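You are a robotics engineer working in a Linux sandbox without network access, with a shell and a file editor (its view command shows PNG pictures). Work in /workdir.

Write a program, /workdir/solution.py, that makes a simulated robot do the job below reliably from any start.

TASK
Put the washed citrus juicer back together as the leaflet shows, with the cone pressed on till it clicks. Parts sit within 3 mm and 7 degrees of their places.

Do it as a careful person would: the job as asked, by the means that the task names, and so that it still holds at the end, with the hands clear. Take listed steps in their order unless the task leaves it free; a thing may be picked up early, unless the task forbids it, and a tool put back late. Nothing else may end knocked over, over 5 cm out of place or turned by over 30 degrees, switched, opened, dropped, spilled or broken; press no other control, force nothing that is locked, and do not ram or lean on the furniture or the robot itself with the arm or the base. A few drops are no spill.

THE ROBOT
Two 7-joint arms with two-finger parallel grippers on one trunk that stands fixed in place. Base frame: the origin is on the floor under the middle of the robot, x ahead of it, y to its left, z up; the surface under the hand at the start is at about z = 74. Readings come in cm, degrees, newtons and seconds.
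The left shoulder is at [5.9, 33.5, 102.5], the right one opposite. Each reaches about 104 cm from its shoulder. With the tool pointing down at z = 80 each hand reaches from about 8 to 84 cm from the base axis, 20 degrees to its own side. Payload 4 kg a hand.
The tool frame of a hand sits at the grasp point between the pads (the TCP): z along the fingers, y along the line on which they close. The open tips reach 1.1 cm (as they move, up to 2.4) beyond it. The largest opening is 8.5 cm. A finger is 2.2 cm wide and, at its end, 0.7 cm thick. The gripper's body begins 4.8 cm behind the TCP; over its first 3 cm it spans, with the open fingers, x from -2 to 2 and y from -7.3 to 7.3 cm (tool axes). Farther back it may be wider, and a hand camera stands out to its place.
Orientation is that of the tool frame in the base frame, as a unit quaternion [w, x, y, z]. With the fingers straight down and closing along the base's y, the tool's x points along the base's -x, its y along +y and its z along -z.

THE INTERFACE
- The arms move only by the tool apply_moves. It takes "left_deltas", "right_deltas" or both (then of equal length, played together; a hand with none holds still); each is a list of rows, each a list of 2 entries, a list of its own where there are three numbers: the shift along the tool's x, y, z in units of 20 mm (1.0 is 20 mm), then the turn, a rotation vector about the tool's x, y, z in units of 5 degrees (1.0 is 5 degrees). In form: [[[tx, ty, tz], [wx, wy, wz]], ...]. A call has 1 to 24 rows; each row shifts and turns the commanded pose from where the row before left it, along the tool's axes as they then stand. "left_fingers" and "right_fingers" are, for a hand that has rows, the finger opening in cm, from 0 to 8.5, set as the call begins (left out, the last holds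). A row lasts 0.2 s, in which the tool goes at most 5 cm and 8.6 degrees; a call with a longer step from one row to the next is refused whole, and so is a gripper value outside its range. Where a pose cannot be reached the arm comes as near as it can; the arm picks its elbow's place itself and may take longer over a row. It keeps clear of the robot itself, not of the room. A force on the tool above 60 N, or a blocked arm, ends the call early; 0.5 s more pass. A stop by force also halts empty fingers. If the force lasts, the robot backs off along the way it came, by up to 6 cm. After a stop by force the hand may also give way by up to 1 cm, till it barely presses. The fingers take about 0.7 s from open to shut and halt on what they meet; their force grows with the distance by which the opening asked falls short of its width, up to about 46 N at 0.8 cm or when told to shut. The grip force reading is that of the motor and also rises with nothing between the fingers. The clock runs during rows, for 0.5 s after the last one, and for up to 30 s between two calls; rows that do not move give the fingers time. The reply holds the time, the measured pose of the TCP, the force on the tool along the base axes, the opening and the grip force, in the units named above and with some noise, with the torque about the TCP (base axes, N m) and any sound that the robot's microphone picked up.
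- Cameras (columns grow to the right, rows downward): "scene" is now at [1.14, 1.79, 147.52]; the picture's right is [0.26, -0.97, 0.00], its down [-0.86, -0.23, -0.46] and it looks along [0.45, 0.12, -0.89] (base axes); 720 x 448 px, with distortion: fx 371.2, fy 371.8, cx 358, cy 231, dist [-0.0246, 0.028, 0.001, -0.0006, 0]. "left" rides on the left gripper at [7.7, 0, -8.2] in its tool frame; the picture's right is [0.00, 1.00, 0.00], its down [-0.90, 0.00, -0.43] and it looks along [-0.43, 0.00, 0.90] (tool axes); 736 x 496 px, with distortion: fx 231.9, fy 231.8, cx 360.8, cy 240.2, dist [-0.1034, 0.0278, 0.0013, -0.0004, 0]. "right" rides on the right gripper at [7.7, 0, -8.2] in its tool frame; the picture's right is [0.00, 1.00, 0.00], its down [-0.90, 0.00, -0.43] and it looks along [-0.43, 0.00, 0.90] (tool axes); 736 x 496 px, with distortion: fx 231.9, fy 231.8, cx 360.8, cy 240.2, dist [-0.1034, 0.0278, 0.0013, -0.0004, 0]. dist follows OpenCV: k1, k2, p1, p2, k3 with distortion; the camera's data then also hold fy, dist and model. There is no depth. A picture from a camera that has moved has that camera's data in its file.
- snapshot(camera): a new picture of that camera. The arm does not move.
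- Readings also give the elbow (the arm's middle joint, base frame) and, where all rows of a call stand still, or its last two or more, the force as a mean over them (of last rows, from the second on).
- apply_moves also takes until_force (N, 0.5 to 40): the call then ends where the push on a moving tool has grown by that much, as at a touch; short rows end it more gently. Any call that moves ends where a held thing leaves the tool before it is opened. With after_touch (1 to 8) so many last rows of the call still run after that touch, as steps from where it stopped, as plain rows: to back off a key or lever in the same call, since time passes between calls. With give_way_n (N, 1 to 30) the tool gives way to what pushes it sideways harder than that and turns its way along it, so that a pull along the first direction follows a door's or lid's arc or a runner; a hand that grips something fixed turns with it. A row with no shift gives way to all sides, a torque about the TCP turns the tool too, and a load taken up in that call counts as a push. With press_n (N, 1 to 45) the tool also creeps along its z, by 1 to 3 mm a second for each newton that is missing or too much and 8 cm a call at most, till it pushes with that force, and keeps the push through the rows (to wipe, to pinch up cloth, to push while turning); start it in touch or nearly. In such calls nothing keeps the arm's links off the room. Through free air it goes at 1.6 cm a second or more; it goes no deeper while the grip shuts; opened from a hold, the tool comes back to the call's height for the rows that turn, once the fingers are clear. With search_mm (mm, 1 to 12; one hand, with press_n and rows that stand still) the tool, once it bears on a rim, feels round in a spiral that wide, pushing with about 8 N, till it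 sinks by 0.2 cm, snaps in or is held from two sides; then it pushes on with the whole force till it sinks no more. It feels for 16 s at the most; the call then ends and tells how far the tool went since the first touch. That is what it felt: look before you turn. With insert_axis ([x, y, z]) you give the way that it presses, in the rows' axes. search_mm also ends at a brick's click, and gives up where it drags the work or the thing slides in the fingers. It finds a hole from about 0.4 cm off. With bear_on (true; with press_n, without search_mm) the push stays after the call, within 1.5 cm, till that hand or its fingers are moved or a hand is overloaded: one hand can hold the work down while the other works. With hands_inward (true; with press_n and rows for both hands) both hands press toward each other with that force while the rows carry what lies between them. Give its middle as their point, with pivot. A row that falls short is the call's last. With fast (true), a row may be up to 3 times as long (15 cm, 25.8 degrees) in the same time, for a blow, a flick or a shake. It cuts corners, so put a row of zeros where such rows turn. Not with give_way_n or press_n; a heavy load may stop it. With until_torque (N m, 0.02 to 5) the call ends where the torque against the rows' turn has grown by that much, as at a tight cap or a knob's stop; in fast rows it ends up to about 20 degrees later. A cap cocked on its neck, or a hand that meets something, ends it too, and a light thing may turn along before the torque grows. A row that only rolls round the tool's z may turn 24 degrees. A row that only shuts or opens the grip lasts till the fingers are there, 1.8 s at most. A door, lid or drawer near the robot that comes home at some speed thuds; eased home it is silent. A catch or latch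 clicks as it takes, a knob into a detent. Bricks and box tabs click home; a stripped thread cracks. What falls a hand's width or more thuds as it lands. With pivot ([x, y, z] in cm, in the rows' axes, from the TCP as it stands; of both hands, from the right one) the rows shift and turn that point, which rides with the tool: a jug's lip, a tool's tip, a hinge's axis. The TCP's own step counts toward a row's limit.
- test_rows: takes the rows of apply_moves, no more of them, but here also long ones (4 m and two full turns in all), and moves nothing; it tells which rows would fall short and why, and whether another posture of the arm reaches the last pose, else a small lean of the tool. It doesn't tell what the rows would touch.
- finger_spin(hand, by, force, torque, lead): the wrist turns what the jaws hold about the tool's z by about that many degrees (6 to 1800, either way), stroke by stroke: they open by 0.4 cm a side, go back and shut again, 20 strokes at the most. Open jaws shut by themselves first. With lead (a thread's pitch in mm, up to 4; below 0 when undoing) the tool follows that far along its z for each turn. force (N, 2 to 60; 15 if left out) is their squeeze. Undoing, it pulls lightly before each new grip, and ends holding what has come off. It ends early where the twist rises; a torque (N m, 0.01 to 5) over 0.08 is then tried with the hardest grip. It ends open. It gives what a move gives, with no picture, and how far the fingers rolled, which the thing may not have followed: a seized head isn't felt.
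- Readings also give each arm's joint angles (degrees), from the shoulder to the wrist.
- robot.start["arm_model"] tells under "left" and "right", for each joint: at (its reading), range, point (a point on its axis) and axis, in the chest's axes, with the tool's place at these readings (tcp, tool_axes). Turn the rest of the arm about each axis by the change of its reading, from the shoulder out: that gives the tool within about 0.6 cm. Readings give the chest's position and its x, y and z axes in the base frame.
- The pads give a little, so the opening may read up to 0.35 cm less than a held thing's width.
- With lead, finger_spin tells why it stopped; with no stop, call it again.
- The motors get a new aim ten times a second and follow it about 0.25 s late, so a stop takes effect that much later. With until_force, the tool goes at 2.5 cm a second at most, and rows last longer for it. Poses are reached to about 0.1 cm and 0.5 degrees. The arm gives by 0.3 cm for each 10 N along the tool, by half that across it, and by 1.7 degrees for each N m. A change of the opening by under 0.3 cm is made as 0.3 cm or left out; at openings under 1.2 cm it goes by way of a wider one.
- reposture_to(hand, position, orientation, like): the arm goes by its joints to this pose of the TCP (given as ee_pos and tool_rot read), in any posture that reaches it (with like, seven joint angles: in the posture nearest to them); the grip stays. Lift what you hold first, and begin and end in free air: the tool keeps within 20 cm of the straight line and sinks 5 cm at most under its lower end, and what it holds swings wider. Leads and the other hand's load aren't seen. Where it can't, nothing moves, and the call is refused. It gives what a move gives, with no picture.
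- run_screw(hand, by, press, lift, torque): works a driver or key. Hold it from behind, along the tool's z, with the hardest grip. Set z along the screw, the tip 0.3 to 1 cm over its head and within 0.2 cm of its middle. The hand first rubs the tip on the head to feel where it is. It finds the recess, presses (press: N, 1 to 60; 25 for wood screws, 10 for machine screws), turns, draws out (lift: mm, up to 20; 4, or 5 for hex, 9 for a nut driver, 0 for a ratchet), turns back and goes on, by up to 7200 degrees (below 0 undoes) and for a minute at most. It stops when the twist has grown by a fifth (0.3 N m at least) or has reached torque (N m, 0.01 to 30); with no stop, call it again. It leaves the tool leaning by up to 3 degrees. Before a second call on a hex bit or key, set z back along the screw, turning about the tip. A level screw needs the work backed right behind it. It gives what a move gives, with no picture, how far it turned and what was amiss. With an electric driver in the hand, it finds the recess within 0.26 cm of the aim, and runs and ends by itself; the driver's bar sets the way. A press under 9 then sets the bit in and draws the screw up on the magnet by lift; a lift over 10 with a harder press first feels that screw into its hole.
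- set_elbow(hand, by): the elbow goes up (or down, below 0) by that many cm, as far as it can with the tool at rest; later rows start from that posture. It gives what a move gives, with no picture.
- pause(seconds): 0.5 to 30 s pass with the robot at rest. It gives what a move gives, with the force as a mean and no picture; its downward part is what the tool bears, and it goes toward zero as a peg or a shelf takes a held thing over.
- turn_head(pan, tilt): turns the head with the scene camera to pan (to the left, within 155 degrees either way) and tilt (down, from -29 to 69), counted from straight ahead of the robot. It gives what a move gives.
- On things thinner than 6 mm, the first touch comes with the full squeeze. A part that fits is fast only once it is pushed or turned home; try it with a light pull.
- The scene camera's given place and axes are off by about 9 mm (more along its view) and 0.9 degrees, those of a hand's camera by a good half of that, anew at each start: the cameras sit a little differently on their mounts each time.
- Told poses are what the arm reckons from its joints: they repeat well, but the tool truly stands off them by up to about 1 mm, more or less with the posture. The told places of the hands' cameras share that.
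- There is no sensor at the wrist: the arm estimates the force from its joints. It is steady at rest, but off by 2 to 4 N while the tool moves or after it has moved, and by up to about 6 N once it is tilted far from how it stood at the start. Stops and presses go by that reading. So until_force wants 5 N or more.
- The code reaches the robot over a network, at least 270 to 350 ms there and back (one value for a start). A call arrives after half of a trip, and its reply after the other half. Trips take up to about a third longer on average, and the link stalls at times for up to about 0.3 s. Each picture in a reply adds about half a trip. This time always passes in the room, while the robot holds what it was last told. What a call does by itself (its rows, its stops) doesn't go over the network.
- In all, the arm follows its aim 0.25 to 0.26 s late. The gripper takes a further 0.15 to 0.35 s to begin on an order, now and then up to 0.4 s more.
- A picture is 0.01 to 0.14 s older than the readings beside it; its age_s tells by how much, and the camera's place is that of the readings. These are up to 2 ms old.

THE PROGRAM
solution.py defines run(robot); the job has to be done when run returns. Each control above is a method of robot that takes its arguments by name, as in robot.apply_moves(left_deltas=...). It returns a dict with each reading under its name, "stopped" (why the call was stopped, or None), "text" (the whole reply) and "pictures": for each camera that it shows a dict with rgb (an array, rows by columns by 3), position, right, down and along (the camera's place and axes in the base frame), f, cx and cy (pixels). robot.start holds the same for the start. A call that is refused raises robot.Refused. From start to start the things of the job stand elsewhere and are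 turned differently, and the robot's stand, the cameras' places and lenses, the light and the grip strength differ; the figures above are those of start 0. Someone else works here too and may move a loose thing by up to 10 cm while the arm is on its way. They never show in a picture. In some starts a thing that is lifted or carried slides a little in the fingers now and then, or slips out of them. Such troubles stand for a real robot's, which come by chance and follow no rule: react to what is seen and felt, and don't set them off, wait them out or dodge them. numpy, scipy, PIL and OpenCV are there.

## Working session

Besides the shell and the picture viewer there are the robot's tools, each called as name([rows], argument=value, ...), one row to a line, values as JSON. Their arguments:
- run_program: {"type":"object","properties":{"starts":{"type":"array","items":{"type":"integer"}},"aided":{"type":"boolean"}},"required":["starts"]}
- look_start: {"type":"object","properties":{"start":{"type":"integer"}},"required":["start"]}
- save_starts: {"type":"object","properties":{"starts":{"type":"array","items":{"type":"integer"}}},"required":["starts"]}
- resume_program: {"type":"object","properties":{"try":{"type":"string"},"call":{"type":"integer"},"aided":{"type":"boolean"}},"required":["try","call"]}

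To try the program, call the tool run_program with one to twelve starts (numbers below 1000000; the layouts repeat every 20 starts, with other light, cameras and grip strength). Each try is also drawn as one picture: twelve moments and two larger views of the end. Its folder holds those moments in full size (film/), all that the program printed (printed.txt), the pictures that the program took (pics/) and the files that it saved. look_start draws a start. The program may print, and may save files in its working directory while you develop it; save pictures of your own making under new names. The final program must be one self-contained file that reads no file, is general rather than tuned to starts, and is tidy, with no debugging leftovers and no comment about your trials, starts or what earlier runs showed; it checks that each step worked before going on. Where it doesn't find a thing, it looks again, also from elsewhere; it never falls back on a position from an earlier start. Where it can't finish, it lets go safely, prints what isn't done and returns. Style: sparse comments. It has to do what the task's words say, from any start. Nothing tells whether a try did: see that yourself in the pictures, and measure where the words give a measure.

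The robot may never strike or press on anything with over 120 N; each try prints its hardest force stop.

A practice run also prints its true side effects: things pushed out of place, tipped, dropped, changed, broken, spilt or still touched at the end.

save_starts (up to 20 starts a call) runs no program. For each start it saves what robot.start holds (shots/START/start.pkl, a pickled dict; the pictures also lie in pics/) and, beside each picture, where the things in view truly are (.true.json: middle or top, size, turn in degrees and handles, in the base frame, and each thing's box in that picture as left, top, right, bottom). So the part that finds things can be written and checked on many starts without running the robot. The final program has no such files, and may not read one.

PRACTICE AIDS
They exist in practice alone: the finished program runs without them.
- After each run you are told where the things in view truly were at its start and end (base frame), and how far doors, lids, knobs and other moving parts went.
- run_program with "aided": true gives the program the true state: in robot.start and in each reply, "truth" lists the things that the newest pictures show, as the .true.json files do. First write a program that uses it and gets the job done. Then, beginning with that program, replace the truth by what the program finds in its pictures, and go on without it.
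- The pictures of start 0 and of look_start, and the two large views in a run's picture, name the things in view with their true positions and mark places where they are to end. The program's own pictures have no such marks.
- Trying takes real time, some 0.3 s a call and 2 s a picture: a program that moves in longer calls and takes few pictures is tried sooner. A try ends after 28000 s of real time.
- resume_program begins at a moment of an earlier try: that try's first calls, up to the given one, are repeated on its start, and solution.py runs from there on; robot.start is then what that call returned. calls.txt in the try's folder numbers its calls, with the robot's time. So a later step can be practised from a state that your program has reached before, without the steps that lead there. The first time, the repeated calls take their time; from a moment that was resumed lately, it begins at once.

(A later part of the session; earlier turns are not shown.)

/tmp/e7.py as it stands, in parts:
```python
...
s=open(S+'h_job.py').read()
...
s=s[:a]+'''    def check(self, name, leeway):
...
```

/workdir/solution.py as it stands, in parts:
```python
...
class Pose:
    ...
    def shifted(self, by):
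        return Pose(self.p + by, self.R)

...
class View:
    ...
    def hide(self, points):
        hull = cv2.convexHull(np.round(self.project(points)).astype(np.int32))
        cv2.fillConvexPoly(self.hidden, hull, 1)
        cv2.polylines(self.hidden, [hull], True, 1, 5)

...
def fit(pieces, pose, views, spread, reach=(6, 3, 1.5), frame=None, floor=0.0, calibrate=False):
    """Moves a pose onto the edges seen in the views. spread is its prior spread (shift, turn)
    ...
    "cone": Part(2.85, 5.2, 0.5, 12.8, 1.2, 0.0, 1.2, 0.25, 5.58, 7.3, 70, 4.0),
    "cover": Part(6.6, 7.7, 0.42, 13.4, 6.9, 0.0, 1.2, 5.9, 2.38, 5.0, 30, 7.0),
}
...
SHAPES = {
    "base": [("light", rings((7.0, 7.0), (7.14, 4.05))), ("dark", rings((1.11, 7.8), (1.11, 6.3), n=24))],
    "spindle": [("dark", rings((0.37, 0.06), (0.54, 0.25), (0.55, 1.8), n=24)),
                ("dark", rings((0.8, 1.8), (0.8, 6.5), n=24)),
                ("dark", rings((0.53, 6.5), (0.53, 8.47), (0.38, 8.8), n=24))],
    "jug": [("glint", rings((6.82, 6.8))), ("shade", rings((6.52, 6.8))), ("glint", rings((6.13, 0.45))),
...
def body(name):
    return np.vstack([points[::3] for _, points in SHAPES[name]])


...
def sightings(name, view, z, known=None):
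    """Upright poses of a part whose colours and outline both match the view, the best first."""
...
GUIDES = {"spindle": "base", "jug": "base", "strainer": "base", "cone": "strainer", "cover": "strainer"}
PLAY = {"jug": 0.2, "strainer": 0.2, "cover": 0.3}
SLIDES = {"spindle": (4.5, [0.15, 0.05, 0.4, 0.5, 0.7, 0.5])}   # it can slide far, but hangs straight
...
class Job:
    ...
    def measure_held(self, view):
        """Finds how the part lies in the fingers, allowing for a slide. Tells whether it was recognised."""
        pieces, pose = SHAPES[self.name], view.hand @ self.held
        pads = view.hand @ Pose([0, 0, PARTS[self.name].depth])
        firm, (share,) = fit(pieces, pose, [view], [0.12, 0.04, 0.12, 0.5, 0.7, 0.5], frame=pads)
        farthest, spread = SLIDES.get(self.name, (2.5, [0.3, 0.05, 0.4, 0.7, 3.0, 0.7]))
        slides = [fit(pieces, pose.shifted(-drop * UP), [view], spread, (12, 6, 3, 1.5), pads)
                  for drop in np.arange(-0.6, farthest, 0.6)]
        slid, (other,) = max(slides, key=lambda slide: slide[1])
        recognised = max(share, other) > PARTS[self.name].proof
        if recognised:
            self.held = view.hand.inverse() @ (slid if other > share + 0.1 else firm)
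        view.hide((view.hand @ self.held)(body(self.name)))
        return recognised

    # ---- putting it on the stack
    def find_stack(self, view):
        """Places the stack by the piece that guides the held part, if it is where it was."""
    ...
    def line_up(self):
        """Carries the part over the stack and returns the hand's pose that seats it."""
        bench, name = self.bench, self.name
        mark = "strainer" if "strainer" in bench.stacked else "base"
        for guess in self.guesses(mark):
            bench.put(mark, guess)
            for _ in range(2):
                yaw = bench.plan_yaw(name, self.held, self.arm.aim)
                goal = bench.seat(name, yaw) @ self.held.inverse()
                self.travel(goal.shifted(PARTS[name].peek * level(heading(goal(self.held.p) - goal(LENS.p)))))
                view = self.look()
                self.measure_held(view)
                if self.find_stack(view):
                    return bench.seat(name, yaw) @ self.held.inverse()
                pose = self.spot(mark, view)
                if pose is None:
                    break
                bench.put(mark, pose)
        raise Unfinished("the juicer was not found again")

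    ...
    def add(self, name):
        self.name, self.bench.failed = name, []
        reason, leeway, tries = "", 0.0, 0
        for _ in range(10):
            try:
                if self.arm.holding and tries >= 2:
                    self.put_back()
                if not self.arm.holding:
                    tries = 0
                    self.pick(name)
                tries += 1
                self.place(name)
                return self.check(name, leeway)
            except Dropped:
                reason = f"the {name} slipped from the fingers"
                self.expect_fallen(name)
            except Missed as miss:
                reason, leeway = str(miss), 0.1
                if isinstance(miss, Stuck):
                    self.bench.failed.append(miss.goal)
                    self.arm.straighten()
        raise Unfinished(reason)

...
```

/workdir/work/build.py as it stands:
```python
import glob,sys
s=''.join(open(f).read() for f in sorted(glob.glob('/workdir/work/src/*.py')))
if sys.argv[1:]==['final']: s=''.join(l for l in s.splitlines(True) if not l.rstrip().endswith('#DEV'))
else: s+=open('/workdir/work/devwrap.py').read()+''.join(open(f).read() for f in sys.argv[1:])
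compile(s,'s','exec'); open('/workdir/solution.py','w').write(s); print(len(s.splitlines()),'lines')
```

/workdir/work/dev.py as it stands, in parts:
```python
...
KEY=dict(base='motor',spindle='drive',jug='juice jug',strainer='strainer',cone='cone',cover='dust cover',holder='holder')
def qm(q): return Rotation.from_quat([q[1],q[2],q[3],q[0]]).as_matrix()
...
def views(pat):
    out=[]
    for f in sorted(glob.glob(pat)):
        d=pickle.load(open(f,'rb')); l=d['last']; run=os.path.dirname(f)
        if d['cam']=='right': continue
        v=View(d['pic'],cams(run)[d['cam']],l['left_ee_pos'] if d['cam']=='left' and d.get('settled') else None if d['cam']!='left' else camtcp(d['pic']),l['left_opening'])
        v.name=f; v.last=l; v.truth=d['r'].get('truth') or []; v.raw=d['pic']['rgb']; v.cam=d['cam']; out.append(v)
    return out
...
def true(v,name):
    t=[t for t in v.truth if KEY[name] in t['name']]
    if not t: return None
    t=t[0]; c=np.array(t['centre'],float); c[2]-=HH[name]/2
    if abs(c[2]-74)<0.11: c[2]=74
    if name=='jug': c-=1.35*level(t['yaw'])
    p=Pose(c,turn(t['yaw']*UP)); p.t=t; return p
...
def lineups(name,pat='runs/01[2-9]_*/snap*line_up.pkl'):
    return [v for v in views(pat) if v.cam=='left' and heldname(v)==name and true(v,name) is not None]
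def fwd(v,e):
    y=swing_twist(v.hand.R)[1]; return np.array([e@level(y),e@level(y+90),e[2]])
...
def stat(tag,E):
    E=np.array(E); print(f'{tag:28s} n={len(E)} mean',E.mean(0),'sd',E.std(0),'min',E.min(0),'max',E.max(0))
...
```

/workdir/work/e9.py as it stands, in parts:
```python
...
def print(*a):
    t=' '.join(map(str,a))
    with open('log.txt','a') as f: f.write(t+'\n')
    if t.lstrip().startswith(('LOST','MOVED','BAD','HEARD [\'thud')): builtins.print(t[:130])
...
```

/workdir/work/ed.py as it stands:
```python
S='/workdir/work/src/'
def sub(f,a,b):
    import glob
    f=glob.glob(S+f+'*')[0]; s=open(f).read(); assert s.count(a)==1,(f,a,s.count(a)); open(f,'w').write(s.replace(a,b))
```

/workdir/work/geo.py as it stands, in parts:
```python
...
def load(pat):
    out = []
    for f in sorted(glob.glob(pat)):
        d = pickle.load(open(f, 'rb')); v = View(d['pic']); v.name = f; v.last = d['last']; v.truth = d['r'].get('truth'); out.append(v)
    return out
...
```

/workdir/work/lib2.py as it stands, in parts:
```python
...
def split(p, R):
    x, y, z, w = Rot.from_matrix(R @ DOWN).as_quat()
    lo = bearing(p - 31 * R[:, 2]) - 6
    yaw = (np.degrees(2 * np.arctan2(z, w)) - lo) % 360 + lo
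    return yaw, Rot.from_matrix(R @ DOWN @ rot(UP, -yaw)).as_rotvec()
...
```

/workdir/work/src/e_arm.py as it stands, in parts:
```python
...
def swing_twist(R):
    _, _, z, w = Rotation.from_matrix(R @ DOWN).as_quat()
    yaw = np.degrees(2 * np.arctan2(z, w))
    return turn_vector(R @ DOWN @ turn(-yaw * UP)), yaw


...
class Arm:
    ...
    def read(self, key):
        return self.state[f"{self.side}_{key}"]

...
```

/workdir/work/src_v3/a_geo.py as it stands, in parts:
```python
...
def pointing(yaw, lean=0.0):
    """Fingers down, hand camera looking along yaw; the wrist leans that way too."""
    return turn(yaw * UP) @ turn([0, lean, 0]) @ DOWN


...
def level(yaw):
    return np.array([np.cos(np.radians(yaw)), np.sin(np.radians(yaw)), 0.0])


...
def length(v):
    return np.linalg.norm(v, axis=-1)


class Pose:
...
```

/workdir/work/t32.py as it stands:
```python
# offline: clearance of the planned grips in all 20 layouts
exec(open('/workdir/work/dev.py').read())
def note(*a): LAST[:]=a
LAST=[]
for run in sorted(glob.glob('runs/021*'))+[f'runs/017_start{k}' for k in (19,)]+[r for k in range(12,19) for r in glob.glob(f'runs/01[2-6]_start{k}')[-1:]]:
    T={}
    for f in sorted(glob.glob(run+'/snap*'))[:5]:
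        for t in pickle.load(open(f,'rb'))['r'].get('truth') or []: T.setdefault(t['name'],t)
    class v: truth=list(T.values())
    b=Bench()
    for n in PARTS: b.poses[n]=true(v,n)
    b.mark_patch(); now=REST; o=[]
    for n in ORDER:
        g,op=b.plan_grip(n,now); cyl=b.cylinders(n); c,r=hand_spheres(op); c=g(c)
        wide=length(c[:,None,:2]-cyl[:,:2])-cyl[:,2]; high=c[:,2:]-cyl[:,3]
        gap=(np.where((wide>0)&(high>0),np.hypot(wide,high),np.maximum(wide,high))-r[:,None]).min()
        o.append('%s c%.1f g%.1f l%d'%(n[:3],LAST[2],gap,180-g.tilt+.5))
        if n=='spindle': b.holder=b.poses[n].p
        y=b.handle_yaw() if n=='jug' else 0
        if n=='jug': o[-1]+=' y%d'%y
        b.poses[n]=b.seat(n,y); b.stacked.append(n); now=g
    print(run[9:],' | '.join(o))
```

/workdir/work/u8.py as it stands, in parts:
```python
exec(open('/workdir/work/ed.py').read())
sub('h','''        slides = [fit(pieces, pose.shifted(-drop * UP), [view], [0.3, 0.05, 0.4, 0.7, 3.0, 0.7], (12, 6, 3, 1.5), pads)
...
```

```bash
cd /workdir; cat > work/t41.py <<'EOF'
exec(open('/workdir/work/dev.py').read())
import re
rows=[]
for run in sorted(glob.glob('runs/021_*')+glob.glob('runs/03*_*')):
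    fs=sorted(glob.glob(run+'/snap*'),key=lambda s:int(s.split('snap_')[1][:2]))
    S=[pickle.load(open(f,'rb')) for f in fs]
    def tr(d,n):
        t=[t for t in d['r'].get('truth') or [] if KEY[n] in t['name']]
        if not t: return None
        c=np.array(t[0]['centre'])*(1,1,0)
        return c-1.35*level(t[0]['yaw']) if n=='jug' else c
    idx=[i for i,(f,d) in enumerate(zip(fs,S)) if 'line_up' in f and abs(d['last']['left_opening']-.4)<.15]
    if not idx: continue
    i=idx[-1]; k=[j for j in range(i,len(fs)) if 'check' in fs[j]]
    if not k: continue
    R=qm(S[i]['last']['left_tool_rot']); d=S[k[0]]
    c=[j for j,(f,x) in enumerate(zip(fs,S)) if 'line_up' in f and abs(x['last']['left_opening']-2.38)<.15]
    if not c: continue
    a=[tr(d,n) for n in('base','strainer','jug')]; m=[tr(S[c[0]],n) for n in('base','strainer')]; e=[tr(S[-1],n) for n in ('base','strainer','cover')]
    if any(x is None for x in a+m+e): continue
    Rc=qm(S[c[-1]]['last']['left_tool_rot']); Rc=pointing(swing_twist(Rc)[1])
    off=re.findall(r'off strainer \[(.*) (.*)\]',open(run+'/log.txt').read()); off=np.r_[np.array(off[0],float),0] if off else np.full(3,np.nan)
    rows.append(np.r_[((a[1]-a[0])@R)[:2],(off@R)[:2],((a[2]-a[0])@R)[:2],length(a[1]-a[0]),length(m[1]-m[0]),length(e[1]-e[0]),length(e[2]-e[0]),((e[2]-e[1])@Rc)[:2],((e[2]-e[0])@Rc)[:2]])
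    print(run[5:].ljust(12),rows[-1])
print('strainer true xy | measured xy | jug xy | |s| after, before cover, end | cover | cover-strainer xy | cover-base xy')
rows=np.array(rows); print(np.nanmean(rows,0)); print(np.nanstd(rows,0))
EOF
python work/t41.py
```

```text
021_start60  [ 0.05  0.09 -0.03  0.2   0.02  0.04  0.1   0.1   0.    0.1   0.05  0.09  0.05  0.09]
021_start61  [0.09 0.03 0.04 0.04 0.14 0.05 0.1  0.1  0.   0.   0.   0.   0.   0.  ]
021_start62  [ 0.    0.    0.02  0.05  0.02  0.05  0.    0.    0.    0.14  0.06 -0.13  0.06 -0.13]
021_start63  [-0.03 -0.09  0.02  0.    0.01 -0.11  0.1   0.1   0.1   0.14 -0.05 -0.09  0.04 -0.14]
021_start64  [-0.02 -0.1   0.01 -0.04 -0.01 -0.05  0.1   0.1   0.1   0.2  -0.06 -0.08 -0.13 -0.15]
021_start65  [ 0.14  0.04  0.09  0.    0.02  0.04  0.14  0.    0.1   0.14  0.08 -0.06  0.14  0.01]
021_start67  [-0.08  0.12 -0.03  0.16 -0.11 -0.03  0.14  0.14  0.14  0.1   0.09 -0.05  0.05  0.09]
021_start68  [ 0.02  0.1   0.01  0.03  0.01  0.05  0.1   0.1   0.    0.1   0.09 -0.05  0.09 -0.05]
021_start69  [ 0.    0.    0.    0.06  0.01  0.05  0.    0.    0.1   0.14  0.09 -0.05  0.14  0.04]
021_start70  [ 0.    0.   -0.01  0.05  0.05  0.    0.    0.    0.14  0.22  0.03  0.09  0.16  0.15]
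021_start71  [ 0.03  0.09  0.03  0.11 -0.05 -0.03  0.1   0.1   0.    0.1  -0.05  0.09 -0.05  0.09]
030_start66  [ 0.04  0.2   0.02  0.15 -0.07  0.17  0.2   0.2   0.2   0.2   0.    0.    0.1   0.17]
030_start70  [ 0.    0.   -0.1   0.03  0.05  0.02  0.    0.    0.14  0.14  0.    0.   -0.06  0.13]
030_start72  [ 0.1  -0.    0.02  0.05  0.05 -0.1   0.1   0.1   0.1   0.22  0.14  0.01  0.2   0.09]
030_start73  [ 0.21 -0.07  0.14 -0.02  0.07 -0.09  0.22  0.2   0.1   0.   -0.07 -0.08  0.    0.  ]
030_start74  [ 0.    0.   -0.01 -0.01 -0.03  0.11  0.    0.    0.    0.1   0.08 -0.06  0.08 -0.06]
030_start75  [ 0.08  0.12  0.03  0.08 -0.05 -0.01  0.14  0.14  0.14  0.14  0.    0.    0.13  0.06]
030_start76  [0.2  0.04 0.15 0.04 0.15 0.03 0.2  0.2  0.1  0.1  0.   0.   0.05 0.09]
030_start77  [ 0.    0.    0.04  0.05 -0.02 -0.05  0.    0.    0.1   0.2  -0.05 -0.09 -0.1  -0.17]
030_start78  [ 0.1  -0.   -0.02  0.02  0.15 -0.    0.1   0.14  0.1   0.14  0.1   0.02  0.08  0.12]
030_start79  [ 0.02 -0.1  -0.   -0.06  0.05  0.01  0.1   0.1   0.    0.1   0.08 -0.06  0.08 -0.06]
031_start80  [ 0.    0.   -0.01 -0.01 -0.01 -0.05  0.    0.    0.    0.    0.    0.    0.    0.  ]
031_start81  [-0.06  0.13 -0.    0.08  0.05  0.14  0.14  0.14  0.22  0.2  -0.05 -0.09 -0.17  0.1 ]
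031_start82  [ 0.    0.    0.01  0.04 -0.07 -0.09  0.    0.    0.1   0.14  0.09 -0.05  0.14  0.04]
031_start83  [-0.12 -0.08 -0.09 -0.05 -0.05  0.01  0.14  0.14  0.    0.1  -0.05 -0.09 -0.05 -0.09]
031_start84  [ 0.    0.   -0.   -0.02  0.03  0.15  0.    0.    0.1   0.1   0.    0.   -0.08  0.06]
031_start85  [ 0.03  0.09 -0.01  0.17  0.02  0.05  0.1   0.1   0.2   0.2   0.    0.   -0.15  0.13]
031_start87  [-0.    0.1  -0.01  0.08  0.1   0.05  0.1   0.1   0.14  0.2  -0.14 -0.01 -0.15  0.13]
031_start88  [ 0.1  -0.02  0.09 -0.03  0.01  0.05  0.1   0.1   0.    0.1  -0.09  0.05 -0.09  0.05]
031_start89  [-0.09  0.05 -0.07  0.11 -0.04  0.03  0.1   0.1   0.    0.14 -0.14 -0.04 -0.14 -0.04]
031_start90  [-0.1  -0.02 -0.12  0.03 -0.05 -0.01  0.1   0.14  0.    0.1  -0.03 -0.09 -0.03 -0.09]
031_start91  [ 0.07  0.19  0.15  0.1   0.02  0.05  0.2   0.    0.14  0.22 -0.05 -0.09 -0.19 -0.12]
032_start81  [ 0.    0.    0.03  0.02 -0.05 -0.01  0.    0.    0.1   0.1   0.    0.   -0.09  0.03]
032_start82  [ 0.    0.    0.05 -0.03 -0.04  0.08  0.    0.14  0.1   0.    0.09 -0.03  0.    0.  ]
032_start83  [-0.09  0.03 -0.07 -0.01 -0.05  0.02  0.1   0.1   0.1   0.14 -0.05 -0.09 -0.14 -0.04]
032_start85  [-0.03  0.09 -0.04  0.12 -0.05 -0.02  0.1   0.1   0.1   0.22  0.14  0.01  0.2   0.09]
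032_start86  [ 0.1  -0.02  0.16  0.01 -0.01 -0.05  0.1   0.1   0.    0.1  -0.05 -0.09 -0.05 -0.09]
032_start90  [ 0.02 -0.1   0.01 -0.05 -0.05 -0.01  0.1   0.1   0.2   0.32 -0.06  0.13 -0.25  0.2 ]
strainer true xy | measured xy | jug xy | |s| after, before cover, end | cover | cover-strainer xy | cover-base xy
[ 0.02  0.02  0.01  0.04  0.01  0.01  0.09  0.08  0.08  0.13  0.01 -0.03 -0.    0.02]
[0.07 0.07 0.06 0.06 0.06 0.06 0.06 0.06 0.07 0.07 0.07 0.06 0.12 0.1 ]
```

```bash
cd /workdir; grep -h "off cover" runs/031*/log.txt runs/032*/log.txt | awk '{printf "%s %s; ", $5,$6}'; echo
cat > work/u9.py <<'EOF'
exec(open('/workdir/work/ed.py').read())
sub('h','''        view.hide((view.hand @ self.held)(body(self.name)))
        return recognised
''','''        return recognised
''')
sub('h','''                self.measure_held(view)
                if self.find_stack(view):''','''                self.measure_held(view)
                if name != "jug":   # the base shows through the jug
                    view.hide((view.hand @ self.held)(body(name)))
                if self.find_stack(view):''')
sub('d','5.9, 2.38, 5.0, 30, 7.0)','5.9, 2.38, 5.0, 20, 7.0)')
sub('h','"cover": 0.3}','"cover": 0.26}')
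sub('h','reason, leeway = str(miss), 0.1','reason, leeway = str(miss), min(leeway + 0.035, 0.1)')
EOF
python work/u9.py
cat > work/t42.py <<'EOF'
exec(open('/workdir/work/dev.py').read())
V=[v for v in lineups('jug','runs/0[123][0-9]_*/snap*line_up.pkl') if v.name[5:8]>='016' and true(v,'base') is not None]
rng=np.random.default_rng(0); E=[]
for v in V:
    g=true(v,'base'); p,(s,)=fit(SHAPES['base'][:1],g.shifted(np.r_[rng.normal(size=2)*.15,0]),[v],[0.4,0.4,0.03,0,0,0],(10,6,3,1.5))
    wrong=max(fit(SHAPES['base'][:1],g.shifted(d*level(a)),[v],[0.4,0.4,0.03,0,0,0],(10,6,3,1.5))[1][0] for a in range(0,360,30) for d in (4,7,10))
    seen=sightings('base',v,74,g.shifted(7*level(rng.uniform(0,360))))
    E.append(np.r_[fwd(v,p.p-g.p)[:2],s,wrong,bool(seen) and length(seen[0][1].p-g.p)<1 and seen[0][0]>.55,bool(seen) and length(seen[0][1].p-g.p)>1])
stat('unmasked',E)
EOF
python work/t42.py; python work/t32.py 2>&1 | tail -8; python work/build.py final; cp solution.py work/final_a.py; awk 'length>120' solution.py; grep -n "note\|DEV" solution.py
```

```text
[-0.05 -0.03]; [-0.17 -0.00]; [-0.05 -0.02]; [-0.01 0.05]; [-0.12 0.08]; [-0.20 0.05]; [-0.26 0.05]; [-0.12 0.12]; [-0.15 0.02]; [-0.05 0.01]; [-0.11 0.24]; [-0.07 -0.02]; [-0.15 0.06]; [-0.11 0.09]; [0.02 -0.15]; [-0.07 0.09]; [-0.31 -0.03]; 
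unmasked                     n=81 mean [ 0.02 -0.01  0.99  0.18  0.72  0.09] sd [0.07 0.06 0.02 0.04 0.45 0.28] min [-0.15 -0.14  0.92  0.11  0.    0.  ] max [0.16 0.12 1.   0.26 1.   1.  ]
start19 spi c0.6 g2.7 l10 | jug c0.1 g5.8 l0 y-90 | str c0.1 g5.3 l0 | con c0.0 g6.2 l0 | cov c0.0 g3.5 l0
start12 spi c0.2 g6.0 l0 | jug c0.1 g8.0 l0 y-90 | str c0.1 g5.9 l0 | con c0.2 g3.4 l0 | cov c0.3 g9.2 l10
start13 spi c0.9 g1.4 l20 | jug c0.1 g7.9 l0 y-90 | str c0.1 g5.4 l0 | con c2.8 g4.6 l20 | cov c0.1 g14.8 l0
start14 spi c0.9 g3.3 l20 | jug c0.1 g8.0 l0 y-90 | str c0.1 g1.9 l0 | con c0.4 g1.1 l0 | cov c0.4 g9.4 l10
start15 spi c0.9 g2.6 l20 | jug c0.1 g8.2 l0 y-90 | str c0.1 g7.0 l0 | con c1.0 g1.8 l20 | cov c0.3 g14.4 l10
start16 spi c1.0 g4.1 l20 | jug c0.3 g7.0 l0 y-90 | str c0.0 g2.8 l0 | con c4.0 g3.6 l20 | cov c0.1 g6.5 l0
start17 spi c1.0 g3.0 l20 | jug c0.1 g6.1 l0 y-90 | str c0.1 g2.0 l0 | con c0.9 g1.8 l20 | cov c0.0 g10.5 l0
start18 spi c0.4 g9.2 l10 | jug c0.1 g9.3 l0 y-90 | str c0.3 g1.5 l0 | con c0.8 g8.7 l10 | cov c0.9 g14.2 l20
1214 lines
```

```bash
cd /workdir; cat > work/t43.py <<'EOF'
exec(open('/workdir/work/dev.py').read())
import re
rows=[]
num=r'(-?[\d.]+)'
for run in sorted(glob.glob('runs/021_*')+glob.glob('runs/03*_*')):
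    fs=sorted(glob.glob(run+'/snap*'),key=lambda s:int(s.split('snap_')[1][:2]))
    d=pickle.load(open(fs[-1],'rb')); T={n:np.array(t['centre'][:2]) for t in d['r'].get('truth') or [] for n in KEY if KEY[n] in t['name']}
    L=open(run+'/log.txt').read()
    if 'check cover' not in L or not all(n in T for n in ('base','cover','cone','strainer')): continue
    k=L.rfind('held cover'); L2=L[k:]
    h=re.search(r'held cover %s e\[%s %s %s\]\S+ %s e\[%s %s'%((num,)*7),L2); h=np.array(h.groups(),float); h=h[5:7] if h[4]>h[0]+.1 else h[1:3]
    s=np.array(re.search(r'stack strainer %s e\[%s %s'%((num,)*3),L2).groups(),float)[1:]
    z=np.array(re.search(r'sink True %s \[%s %s'%((num,)*3),L2).groups(),float)[1:]
    o=re.findall(r'off strainer \[(.*) (.*)\]',L); o=np.array(o[-1],float) if o else np.full(2,np.nan)
    rows.append(np.r_[T['cover']-T['base'],T['strainer']-T['base'],T['cone']-T['base'],h,s,z,o])
rows=np.array(rows); print(len(rows),'cover-base | strainer-base | cone-base | held err | stack err | sink resid | off strainer'); print(np.nanmean(rows,0)); print(np.nanstd(rows,0))
EOF
python work/t43.py
```

```text
38 cover-base | strainer-base | cone-base | held err | stack err | sink resid | off strainer
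[-0.01 -0.01 -0.02 -0.03  0.   -0.01 -0.02  0.07 -0.04  0.03  0.02 -0.03  0.   -0.03]
[0.1  0.11 0.07 0.07 0.04 0.03 0.05 0.05 0.06 0.05 0.04 0.05 0.06 0.07]
```

run_program(starts=[100,101,102,103,104,105,106,107,108,109])

```text
start 100: the program ran to its end; ended at 278 s after 143 calls; force stops 0; side effects: none; picture: runs/033_start100/film.png
truly, at the start (base frame, cm): juicer motor base middle [46.3, 17.5, 77.9], turned -95.0 degrees; drive spindle middle [30.4, 25.8, 78.8], turned -85.0 degrees; juice jug middle [38.9, -18.1, 77.4], turned -88.0 degrees; pulp strainer middle [43.0, 37.1, 75.5], turned 1.0 degrees; dust cover middle [54.5, -0.4, 77.8], turned 89.0 degrees; reamer cone middle [45.4, 51.1, 76.6], turned 75.0 degrees; spindle holder middle [30.4, 25.8, 75.0], turned -85.0 degrees; ice pack middle [39.5, -36.5, 75.1], turned -90.0 degrees; short divider middle [52.3, -45.0, 77.4], turned -90.0 degrees; long divider middle [56.4, -45.0, 77.4], turned -90.0 degrees; peg rack middle [54.5, -45.0, 75.5], turned -90.0 degrees; dressing pot middle [40.5, -46.0, 76.0], turned -90.0 degrees; leaflet middle [79.0, 18.2, 87.3], turned -90.0 degrees
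truly, at the end (base frame, cm): juicer motor base middle [53.9, 21.6, 77.9], turned -94.0 degrees; drive spindle middle [53.9, 21.6, 84.6], turned -150.0 degrees; juice jug middle [54.0, 20.2, 83.6], turned -91.0 degrees; pulp strainer middle [54.0, 21.6, 87.5], turned 1.0 degrees; dust cover middle [54.1, 21.5, 91.2], turned 89.0 degrees; reamer cone middle [53.9, 21.6, 89.3], turned -6.0 degrees; dressing pot middle [40.5, -46.0, 76.0], turned -90.0 degrees; spindle holder middle [30.4, 25.8, 75.0], turned -85.0 degrees; short divider middle [52.3, -45.0, 77.4], turned -90.0 degrees; ice pack middle [39.5, -36.5, 75.1], turned -90.0 degrees; long divider middle [56.4, -45.0, 77.4], turned -90.0 degrees; peg rack middle [54.5, -45.0, 75.5], turned -90.0 degrees; lunch box middle [49.5, -65.5, 77.0], turned -90.0 degrees

start 101: the program ran to its end; ended at 273 s after 140 calls; force stops 0; side effects: none; picture: runs/033_start101/film.png
truly, at the start (base frame, cm): juicer motor base middle [46.7, 21.8, 77.9], turned 7.0 degrees; drive spindle middle [28.4, 36.6, 78.8], turned -87.0 degrees; juice jug middle [30.4, -15.1, 77.4], turned -100.0 degrees; pulp strainer middle [47.2, 42.0, 75.5], turned 51.0 degrees; dust cover middle [47.5, -1.4, 77.8], turned 0.0 degrees; reamer cone middle [31.2, 49.1, 76.6], turned -153.0 degrees; leaflet middle [73.0, 12.5, 87.3], turned -87.0 degrees; spindle holder middle [28.4, 36.6, 75.0], turned -87.0 degrees; ice pack middle [34.5, -36.5, 75.1], turned -90.0 degrees
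truly, at the end (base frame, cm): juicer motor base middle [46.7, 21.8, 77.9], turned 7.0 degrees; drive spindle middle [46.7, 21.7, 84.6], turned -112.0 degrees; juice jug middle [46.7, 20.4, 83.6], turned -90.0 degrees; pulp strainer middle [46.6, 21.8, 87.5], turned 51.0 degrees; dust cover middle [46.7, 21.8, 91.2], turned 0.0 degrees; reamer cone middle [46.7, 21.7, 89.3], turned -154.0 degrees; dressing pot middle [35.5, -46.0, 76.0], turned -90.0 degrees; short divider middle [47.3, -45.0, 77.4], turned -90.0 degrees; long divider middle [51.4, -45.0, 77.4], turned -90.0 degrees; ice pack middle [34.5, -36.5, 75.1], turned -90.0 degrees; spindle holder middle [28.4, 36.6, 75.0], turned -87.0 degrees; peg rack middle [49.5, -45.0, 75.5], turned -90.0 degrees; lunch box middle [44.5, -65.5, 77.0], turned -90.0 degrees

start 102: the program ran to its end; ended at 331 s after 169 calls; force stops 0; side effects: none; picture: runs/033_start102/film.png
truly, at the start (base frame, cm): juicer motor base middle [51.0, 19.6, 77.9], turned -79.0 degrees; drive spindle middle [26.2, 29.0, 78.8], turned -117.0 degrees; juice jug middle [32.8, -10.7, 77.4], turned 168.0 degrees; pulp strainer middle [57.9, 40.3, 75.5], turned 3.0 degrees; dust cover middle [52.6, -7.1, 77.8], turned -180.0 degrees; reamer cone middle [34.1, 43.1, 76.6], turned -108.0 degrees; spindle holder middle [26.2, 29.0, 75.0], turned -117.0 degrees; ice pack middle [34.5, -36.5, 75.1], turned -90.0 degrees; short divider middle [47.3, -45.0, 77.4], turned -90.0 degrees; long divider middle [51.4, -45.0, 77.4], turned -90.0 degrees; leaflet middle [72.6, 8.2, 87.3], turned -90.0 degrees; peg rack middle [49.5, -45.0, 75.5], turned -90.0 degrees; dressing pot middle [35.5, -46.0, 76.0], turned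 -90.0 degrees
truly, at the end (base frame, cm): juicer motor base middle [44.2, 20.4, 77.9], turned -79.0 degrees; drive spindle middle [44.2, 20.3, 84.6], turned -136.0 degrees; juice jug middle [44.3, 19.1, 83.6], turned -87.0 degrees; pulp strainer middle [44.3, 20.5, 87.5], turned 16.0 degrees; dust cover middle [44.4, 20.6, 91.2], turned -180.0 degrees; reamer cone middle [44.2, 20.3, 89.3], turned -109.0 degrees; dressing pot middle [35.5, -46.0, 76.0], turned -90.0 degrees; short divider middle [47.3, -45.0, 77.4], turned -90.0 degrees; long divider middle [51.4, -45.0, 77.4], turned -90.0 degrees; ice pack middle [34.5, -36.5, 75.1], turned -90.0 degrees; spindle holder middle [26.2, 29.0, 75.0], turned -117.0 degrees; peg rack middle [49.5, -45.0, 75.5], turned -90.0 degrees; lunch box middle [44.5, -65.5, 77.0], turned -90.0 degrees

start 103: the program ran to its end; ended at 279 s after 142 calls; force stops 0; side effects: none; picture: runs/033_start103/film.png
truly, at the start (base frame, cm): juicer motor base middle [55.2, 9.0, 77.9], turned 106.0 degrees; drive spindle middle [37.7, 22.7, 78.8], turned -101.0 degrees; juice jug middle [36.5, 5.9, 77.4], turned 91.0 degrees; pulp strainer middle [56.6, 34.4, 75.5], turned -62.0 degrees; dust cover middle [51.6, -14.8, 77.8], turned 72.0 degrees; reamer cone middle [38.7, 36.5, 76.6], turned 93.0 degrees; spindle holder middle [37.7, 22.7, 75.0], turned -101.0 degrees; leaflet middle [81.1, 4.7, 87.3], turned -95.0 degrees; ice pack middle [39.5, -46.5, 75.1], turned -90.0 degrees
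truly, at the end (base frame, cm): juicer motor base middle [55.2, 9.0, 77.9], turned 106.0 degrees; juice jug middle [55.3, 7.7, 83.6], turned -90.0 degrees; pulp strainer middle [55.2, 8.9, 87.5], turned -51.0 degrees; dust cover middle [55.2, 9.0, 91.2], turned 70.0 degrees; reamer cone middle [55.2, 9.0, 89.3], turned 90.0 degrees; ice pack middle [39.5, -46.5, 75.1], turned -90.0 degrees; spindle holder middle [37.7, 22.7, 75.0], turned -101.0 degrees; dressing pot middle [40.5, -56.0, 76.0], turned -90.0 degrees; short divider middle [52.3, -55.0, 77.4], turned -90.0 degrees; long divider middle [56.4, -55.0, 77.4], turned -90.0 degrees; peg rack middle [54.5, -55.0, 75.5], turned -90.0 degrees

start 104: the program ran to its end; ended at 281 s after 145 calls; force stops 0; side effects: none; picture: runs/033_start104/film.png
truly, at the start (base frame, cm): juicer motor base middle [35.5, 10.9, 77.9], turned -76.0 degrees; drive spindle middle [29.3, 29.4, 78.8], turned -87.0 degrees; juice jug middle [34.0, -9.0, 77.4], turned 90.0 degrees; pulp strainer middle [51.1, 30.9, 75.5], turned -28.0 degrees; dust cover middle [53.7, -13.1, 77.8], turned 95.0 degrees; reamer cone middle [27.9, 46.2, 76.6], turned 39.0 degrees; leaflet middle [73.7, 13.8, 87.3], turned -89.0 degrees; spindle holder middle [29.3, 29.4, 75.0], turned -87.0 degrees; ice pack middle [34.5, -41.5, 75.1], turned -90.0 degrees; short divider middle [47.3, -50.0, 77.4], turned -90.0 degrees; long divider middle [51.4, -50.0, 77.4], turned -90.0 degrees; dressing pot middle [35.5, -51.0, 76.0], turned -90.0 degrees
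truly, at the end (base frame, cm): juicer motor base middle [35.5, 10.9, 77.9], turned -76.0 degrees; juice jug middle [35.5, 9.6, 83.6], turned -90.0 degrees; pulp strainer middle [35.4, 11.0, 87.5], turned -26.0 degrees; dust cover middle [35.4, 11.0, 91.2], turned 95.0 degrees; reamer cone middle [35.5, 10.9, 89.3], turned 39.0 degrees; dressing pot middle [35.5, -51.0, 76.0], turned -90.0 degrees; short divider middle [47.3, -50.0, 77.4], turned -90.0 degrees; ice pack middle [34.5, -41.5, 75.1], turned -90.0 degrees; spindle holder middle [29.3, 29.4, 75.0], turned -87.0 degrees; long divider middle [51.4, -50.0, 77.4], turned -90.0 degrees; peg rack middle [49.5, -50.0, 75.5], turned -90.0 degrees; lunch box middle [44.5, -70.5, 77.0], turned -90.0 degrees

start 105: the program ran to its end; ended at 271 s after 144 calls; force stops 0; side effects: none; picture: runs/033_start105/film.png
truly, at the start (base frame, cm): juicer motor base middle [44.6, 8.4, 77.9], turned 151.0 degrees; drive spindle middle [42.0, 23.9, 78.8], turned -126.0 degrees; juice jug middle [36.5, -12.5, 77.4], turned 3.0 degrees; pulp strainer middle [56.5, 30.3, 75.5], turned -103.0 degrees; dust cover middle [58.4, -12.4, 77.8], turned -89.0 degrees; reamer cone middle [29.6, 31.8, 76.6], turned -81.0 degrees; spindle holder middle [42.0, 23.9, 75.0], turned -126.0 degrees; leaflet middle [77.5, 13.9, 87.3], turned -90.0 degrees; ice pack middle [39.5, -46.5, 75.1], turned -90.0 degrees
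truly, at the end (base frame, cm): juicer motor base middle [38.7, 8.6, 77.9], turned 152.0 degrees; juice jug middle [38.7, 7.2, 83.6], turned -93.0 degrees; pulp strainer middle [38.7, 8.5, 87.5], turned -102.0 degrees; dust cover middle [38.7, 8.6, 91.2], turned -89.0 degrees; reamer cone middle [38.7, 8.6, 89.3], turned -81.0 degrees; ice pack middle [39.5, -46.5, 75.1], turned -90.0 degrees; spindle holder middle [42.0, 23.9, 75.0], turned -126.0 degrees; dressing pot middle [40.5, -56.0, 76.0], turned -90.0 degrees; short divider middle [52.3, -55.0, 77.4], turned -90.0 degrees; long divider middle [56.4, -55.0, 77.4], turned -90.0 degrees; peg rack middle [54.5, -55.0, 75.5], turned -90.0 degrees

start 106: the program ran to its end; ended at 285 s after 150 calls; force stops 0; side effects: none; picture: runs/033_start106/film.png
truly, at the start (base frame, cm): juicer motor base middle [49.3, 11.4, 77.9], turned -180.0 degrees; drive spindle middle [28.4, 17.5, 78.8], turned -76.0 degrees; juice jug middle [28.3, -17.7, 77.4], turned -87.0 degrees; pulp strainer middle [44.1, 32.3, 75.5], turned 160.0 degrees; dust cover middle [47.1, -12.6, 77.8], turned 26.0 degrees; reamer cone middle [26.8, 32.7, 76.6], turned 57.0 degrees; leaflet middle [71.6, -2.7, 87.3], turned -89.0 degrees; spindle holder middle [28.4, 17.5, 75.0], turned -76.0 degrees; ice pack middle [34.5, -46.5, 75.1], turned -90.0 degrees; long divider middle [51.4, -55.0, 77.4], turned -90.0 degrees; short divider middle [47.3, -55.0, 77.4], turned -90.0 degrees
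truly, at the end (base frame, cm): juicer motor base middle [49.3, 11.4, 77.9], turned -180.0 degrees; drive spindle middle [49.3, 11.4, 84.6], turned -120.0 degrees; juice jug middle [49.2, 10.1, 83.6], turned -90.0 degrees; pulp strainer middle [49.3, 11.4, 87.5], turned 162.0 degrees; dust cover middle [49.2, 11.5, 91.2], turned 36.0 degrees; reamer cone middle [49.3, 11.4, 89.3], turned 47.0 degrees; ice pack middle [34.5, -46.5, 75.1], turned -90.0 degrees; dressing pot middle [35.5, -56.0, 76.0], turned -90.0 degrees; short divider middle [47.3, -55.0, 77.4], turned -90.0 degrees; long divider middle [51.4, -55.0, 77.4], turned -90.0 degrees; spindle holder middle [28.4, 17.5, 75.0], turned -76.0 degrees; peg rack middle [49.5, -55.0, 75.5], turned -90.0 degrees; lunch box middle [44.5, -75.5, 77.0], turned -90.0 degrees

start 107: the program ran to its end; ended at 305 s after 168 calls; force stops 0; side effects: none; picture: runs/033_start107/film.png
truly, at the start (base frame, cm): juicer motor base middle [47.2, 14.6, 77.9], turned 9.0 degrees; drive spindle middle [27.3, 16.0, 78.8], turned -63.0 degrees; juice jug middle [32.4, -14.3, 77.4], turned 104.0 degrees; pulp strainer middle [43.0, 38.7, 75.5], turned 9.0 degrees; dust cover middle [55.4, -8.0, 77.8], turned -92.0 degrees; reamer cone middle [26.5, 43.2, 76.6], turned 124.0 degrees; leaflet middle [74.6, 21.8, 87.3], turned -89.0 degrees; spindle holder middle [27.3, 16.0, 75.0], turned -63.0 degrees; ice pack middle [34.5, -41.5, 75.1], turned -90.0 degrees
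truly, at the end (base frame, cm): juicer motor base middle [47.2, 14.6, 77.9], turned 9.0 degrees; drive spindle middle [47.2, 14.6, 84.6], turned -106.0 degrees; juice jug middle [47.2, 13.2, 83.6], turned -90.0 degrees; pulp strainer middle [47.2, 14.6, 87.5], turned 20.0 degrees; dust cover middle [47.2, 14.6, 91.2], turned -92.0 degrees; reamer cone middle [47.2, 14.6, 89.3], turned 124.0 degrees; dressing pot middle [35.5, -51.0, 76.0], turned -90.0 degrees; short divider middle [47.3, -50.0, 77.4], turned -90.0 degrees; ice pack middle [34.5, -41.5, 75.1], turned -90.0 degrees; long divider middle [51.4, -50.0, 77.4], turned -90.0 degrees; spindle holder middle [27.3, 16.1, 75.0], turned -63.0 degrees; peg rack middle [49.5, -50.0, 75.5], turned -90.0 degrees; lunch box middle [44.5, -70.5, 77.0], turned -90.0 degrees

start 108: the program ran to its end; ended at 262 s after 139 calls; force stops 0; side effects: none; picture: runs/033_start108/film.png
truly, at the start (base frame, cm): juicer motor base middle [47.7, 16.9, 77.9], turned -90.0 degrees; drive spindle middle [35.7, 28.2, 78.8], turned -95.0 degrees; juice jug middle [34.2, -7.6, 77.4], turned -80.0 degrees; pulp strainer middle [42.6, 43.3, 75.5], turned -36.0 degrees; dust cover middle [54.4, -15.6, 77.8], turned -160.0 degrees; reamer cone middle [28.8, 13.9, 76.6], turned -38.0 degrees; leaflet middle [67.9, 21.1, 87.3], turned -87.0 degrees; spindle holder middle [35.7, 28.2, 75.0], turned -95.0 degrees; long divider middle [51.4, -45.0, 77.4], turned -90.0 degrees; short divider middle [47.3, -45.0, 77.4], turned -90.0 degrees; ice pack middle [34.5, -36.5, 75.1], turned -90.0 degrees; peg rack middle [49.5, -45.0, 75.5], turned -90.0 degrees; dressing pot middle [35.5, -46.0, 76.0],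 turned -90.0 degrees
truly, at the end (base frame, cm): juicer motor base middle [47.7, 16.9, 77.9], turned -90.0 degrees; drive spindle middle [47.7, 16.9, 84.6], turned -91.0 degrees; juice jug middle [47.7, 15.7, 83.6], turned -90.0 degrees; pulp strainer middle [47.6, 17.0, 87.5], turned -35.0 degrees; dust cover middle [47.7, 17.1, 91.2], turned -150.0 degrees; reamer cone middle [47.7, 16.9, 89.3], turned -37.0 degrees; dressing pot middle [35.5, -46.0, 76.0], turned -90.0 degrees; short divider middle [47.3, -45.0, 77.4], turned -90.0 degrees; spindle holder middle [35.7, 28.2, 75.0], turned -95.0 degrees; long divider middle [51.4, -45.0, 77.4], turned -90.0 degrees; ice pack middle [34.5, -36.5, 75.1], turned -90.0 degrees; peg rack middle [49.5, -45.0, 75.5], turned -90.0 degrees; lunch box middle [44.5, -65.5, 77.0], turned -90.0 degrees; leaflet middle [67.9, 21.1, 87.3], turned -87.0 degrees

start 109: the program ran to its end; ended at 309 s after 161 calls; force stops 0; side effects: none; picture: runs/033_start109/film.png
truly, at the start (base frame, cm): juicer motor base middle [44.9, 12.5, 77.9], turned -89.0 degrees; drive spindle middle [35.0, 25.0, 78.8], turned -81.0 degrees; juice jug middle [30.9, -7.0, 77.4], turned 86.0 degrees; pulp strainer middle [31.9, 40.1, 75.5], turned 84.0 degrees; dust cover middle [47.7, -6.4, 77.8], turned -81.0 degrees; reamer cone middle [27.9, 14.8, 76.6], turned 156.0 degrees; spindle holder middle [35.0, 25.0, 75.0], turned -81.0 degrees; leaflet middle [72.8, 9.1, 87.3], turned -76.0 degrees; ice pack middle [34.5, -41.5, 75.1], turned -90.0 degrees
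truly, at the end (base frame, cm): juicer motor base middle [44.9, 12.5, 77.9], turned -89.0 degrees; juice jug middle [44.9, 11.1, 83.6], turned -90.0 degrees; pulp strainer middle [45.0, 12.5, 87.5], turned 85.0 degrees; dust cover middle [45.0, 12.6, 91.2], turned -81.0 degrees; reamer cone middle [45.0, 12.5, 89.3], turned 156.0 degrees; dressing pot middle [35.5, -51.0, 76.0], turned -90.0 degrees; short divider middle [47.3, -50.0, 77.4], turned -90.0 degrees; spindle holder middle [35.0, 25.0, 75.0], turned -81.0 degrees; ice pack middle [34.5, -41.5, 75.1], turned -90.0 degrees; long divider middle [51.4, -50.0, 77.4], turned -90.0 degrees; peg rack middle [49.5, -50.0, 75.5], turned -90.0 degrees; lunch box middle [44.5, -70.5, 77.0], turned -90.0 degrees
```

View /workdir/runs/033_start102/film.png

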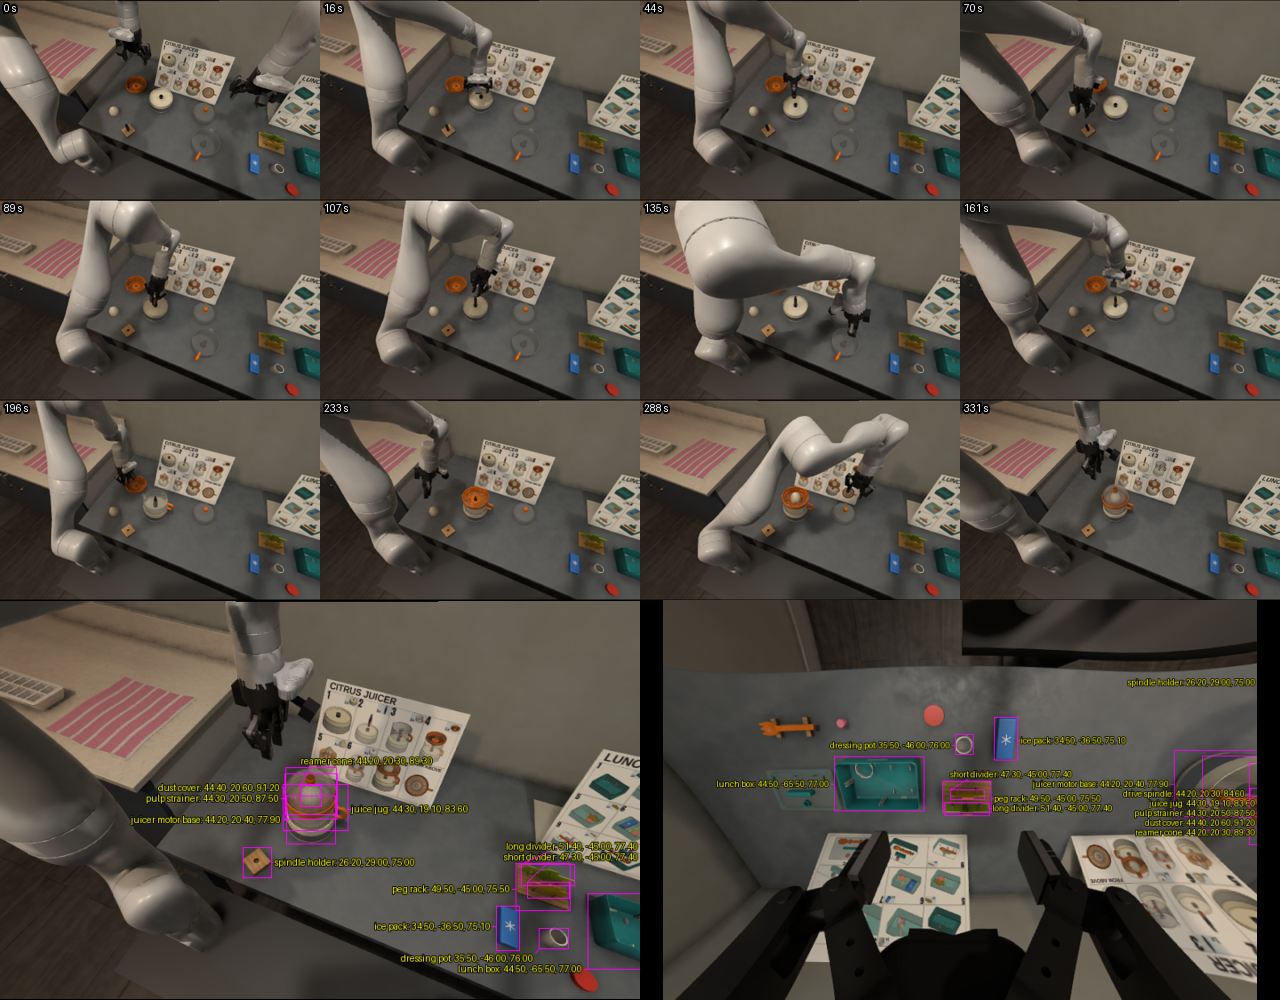

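```bash
cd /workdir; wc -c runs/033_*/printed.txt; head -5 runs/033_start102/calls.txt; grep -c . runs/033_start102/calls.txt; grep -il "snap\b" runs/033_*/calls.txt; tail -22 runs/033_start102/calls.txt | cut -c1-150; cmp solution.py work/final_a.py && echo same
```

```text
0 runs/033_start100/printed.txt
0 runs/033_start101/printed.txt
0 runs/033_start102/printed.txt
0 runs/033_start103/printed.txt
0 runs/033_start104/printed.txt
0 runs/033_start105/printed.txt
0 runs/033_start106/printed.txt
0 runs/033_start107/printed.txt
0 runs/033_start108/printed.txt
0 runs/033_start109/printed.txt
0 total
1 1.3 s apply_moves
2 4.8 s apply_moves
3 9.3 s reposture_to
4 9.7 s snapshot
5 13.8 s apply_moves
169
148 294.0 s apply_moves
149 294.3 s snapshot
150 296.1 s apply_moves
151 298.9 s apply_moves
152 299.2 s snapshot
153 301.0 s apply_moves
154 304.1 s apply_moves
155 307.9 s apply_moves
156 308.2 s snapshot
157 312.5 s apply_moves
158 313.9 s apply_moves
159 315.3 s apply_moves
160 317.8 s apply_moves
161 319.2 s apply_moves
162 320.6 s apply_moves
163 322.1 s apply_moves
164 323.7 s apply_moves
165 324.9 s apply_moves
166 326.3 s apply_moves
167 327.6 s apply_moves
168 327.9 s snapshot
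169 330.9 s apply_moves
same
```

```bash
cd /workdir; cat > work/t44.py <<'EOF'
exec(open('/workdir/work/dev.py').read())
V=[]
for run in sorted(glob.glob('runs/02[01]_*')+glob.glob('runs/03[012]_*')):
    fs=sorted(glob.glob(run+'/snap*'),key=lambda s:int(s.split('snap_')[1][:2]))
    for a,f in zip(fs[-8:-1],fs[-7:]):
        if 'check' in f and 'line_up' in a:
            v=views(f)[0]; c,k=true(v,'cover'),true(v,'cone')
            if c is not None and k is not None and abs(c.p[2]-87.35)<.06 and c.t['tilt']==0: V.append((v,c,k))
print(len(V)); rng=np.random.default_rng(0)
for dz in (0,-.1,-.2):
    E=[]
    for v,c,k in V:
        axis=k.p[:2]+rng.normal(size=2)*.08
        p,(s,)=fit(SHAPES['cover'][:1],Pose([*axis,87.4]),[v],[.3,.3,0,0,0,0])
        q,(s2,)=fit(SHAPES['cone'],Pose([*axis,86.8+dz]),[v],[.3,.3,0,0,0,0])
        E.append(np.r_[fwd(v,(p.p-q.p)-(c.p-k.p))[:2],s,s2])
    stat('cone dz %.1f'%dz,E)
EOF
python work/t44.py
```

```text
41
cone dz 0.0                  n=41 mean [0.04 0.02 0.85 0.53] sd [0.06 0.04 0.05 0.07] min [-0.08 -0.09  0.76  0.37] max [0.19 0.11 0.98 0.7 ]
cone dz -0.1                 n=41 mean [0.02 0.02 0.85 0.54] sd [0.06 0.05 0.05 0.07] min [-0.08 -0.1   0.74  0.37] max [0.16 0.11 0.98 0.7 ]
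cone dz -0.2                 n=41 mean [-0.    0.02  0.86  0.55] sd [0.06 0.04 0.05 0.07] min [-0.1  -0.11  0.76  0.35] max [0.13 0.1  0.98 0.7 ]
```

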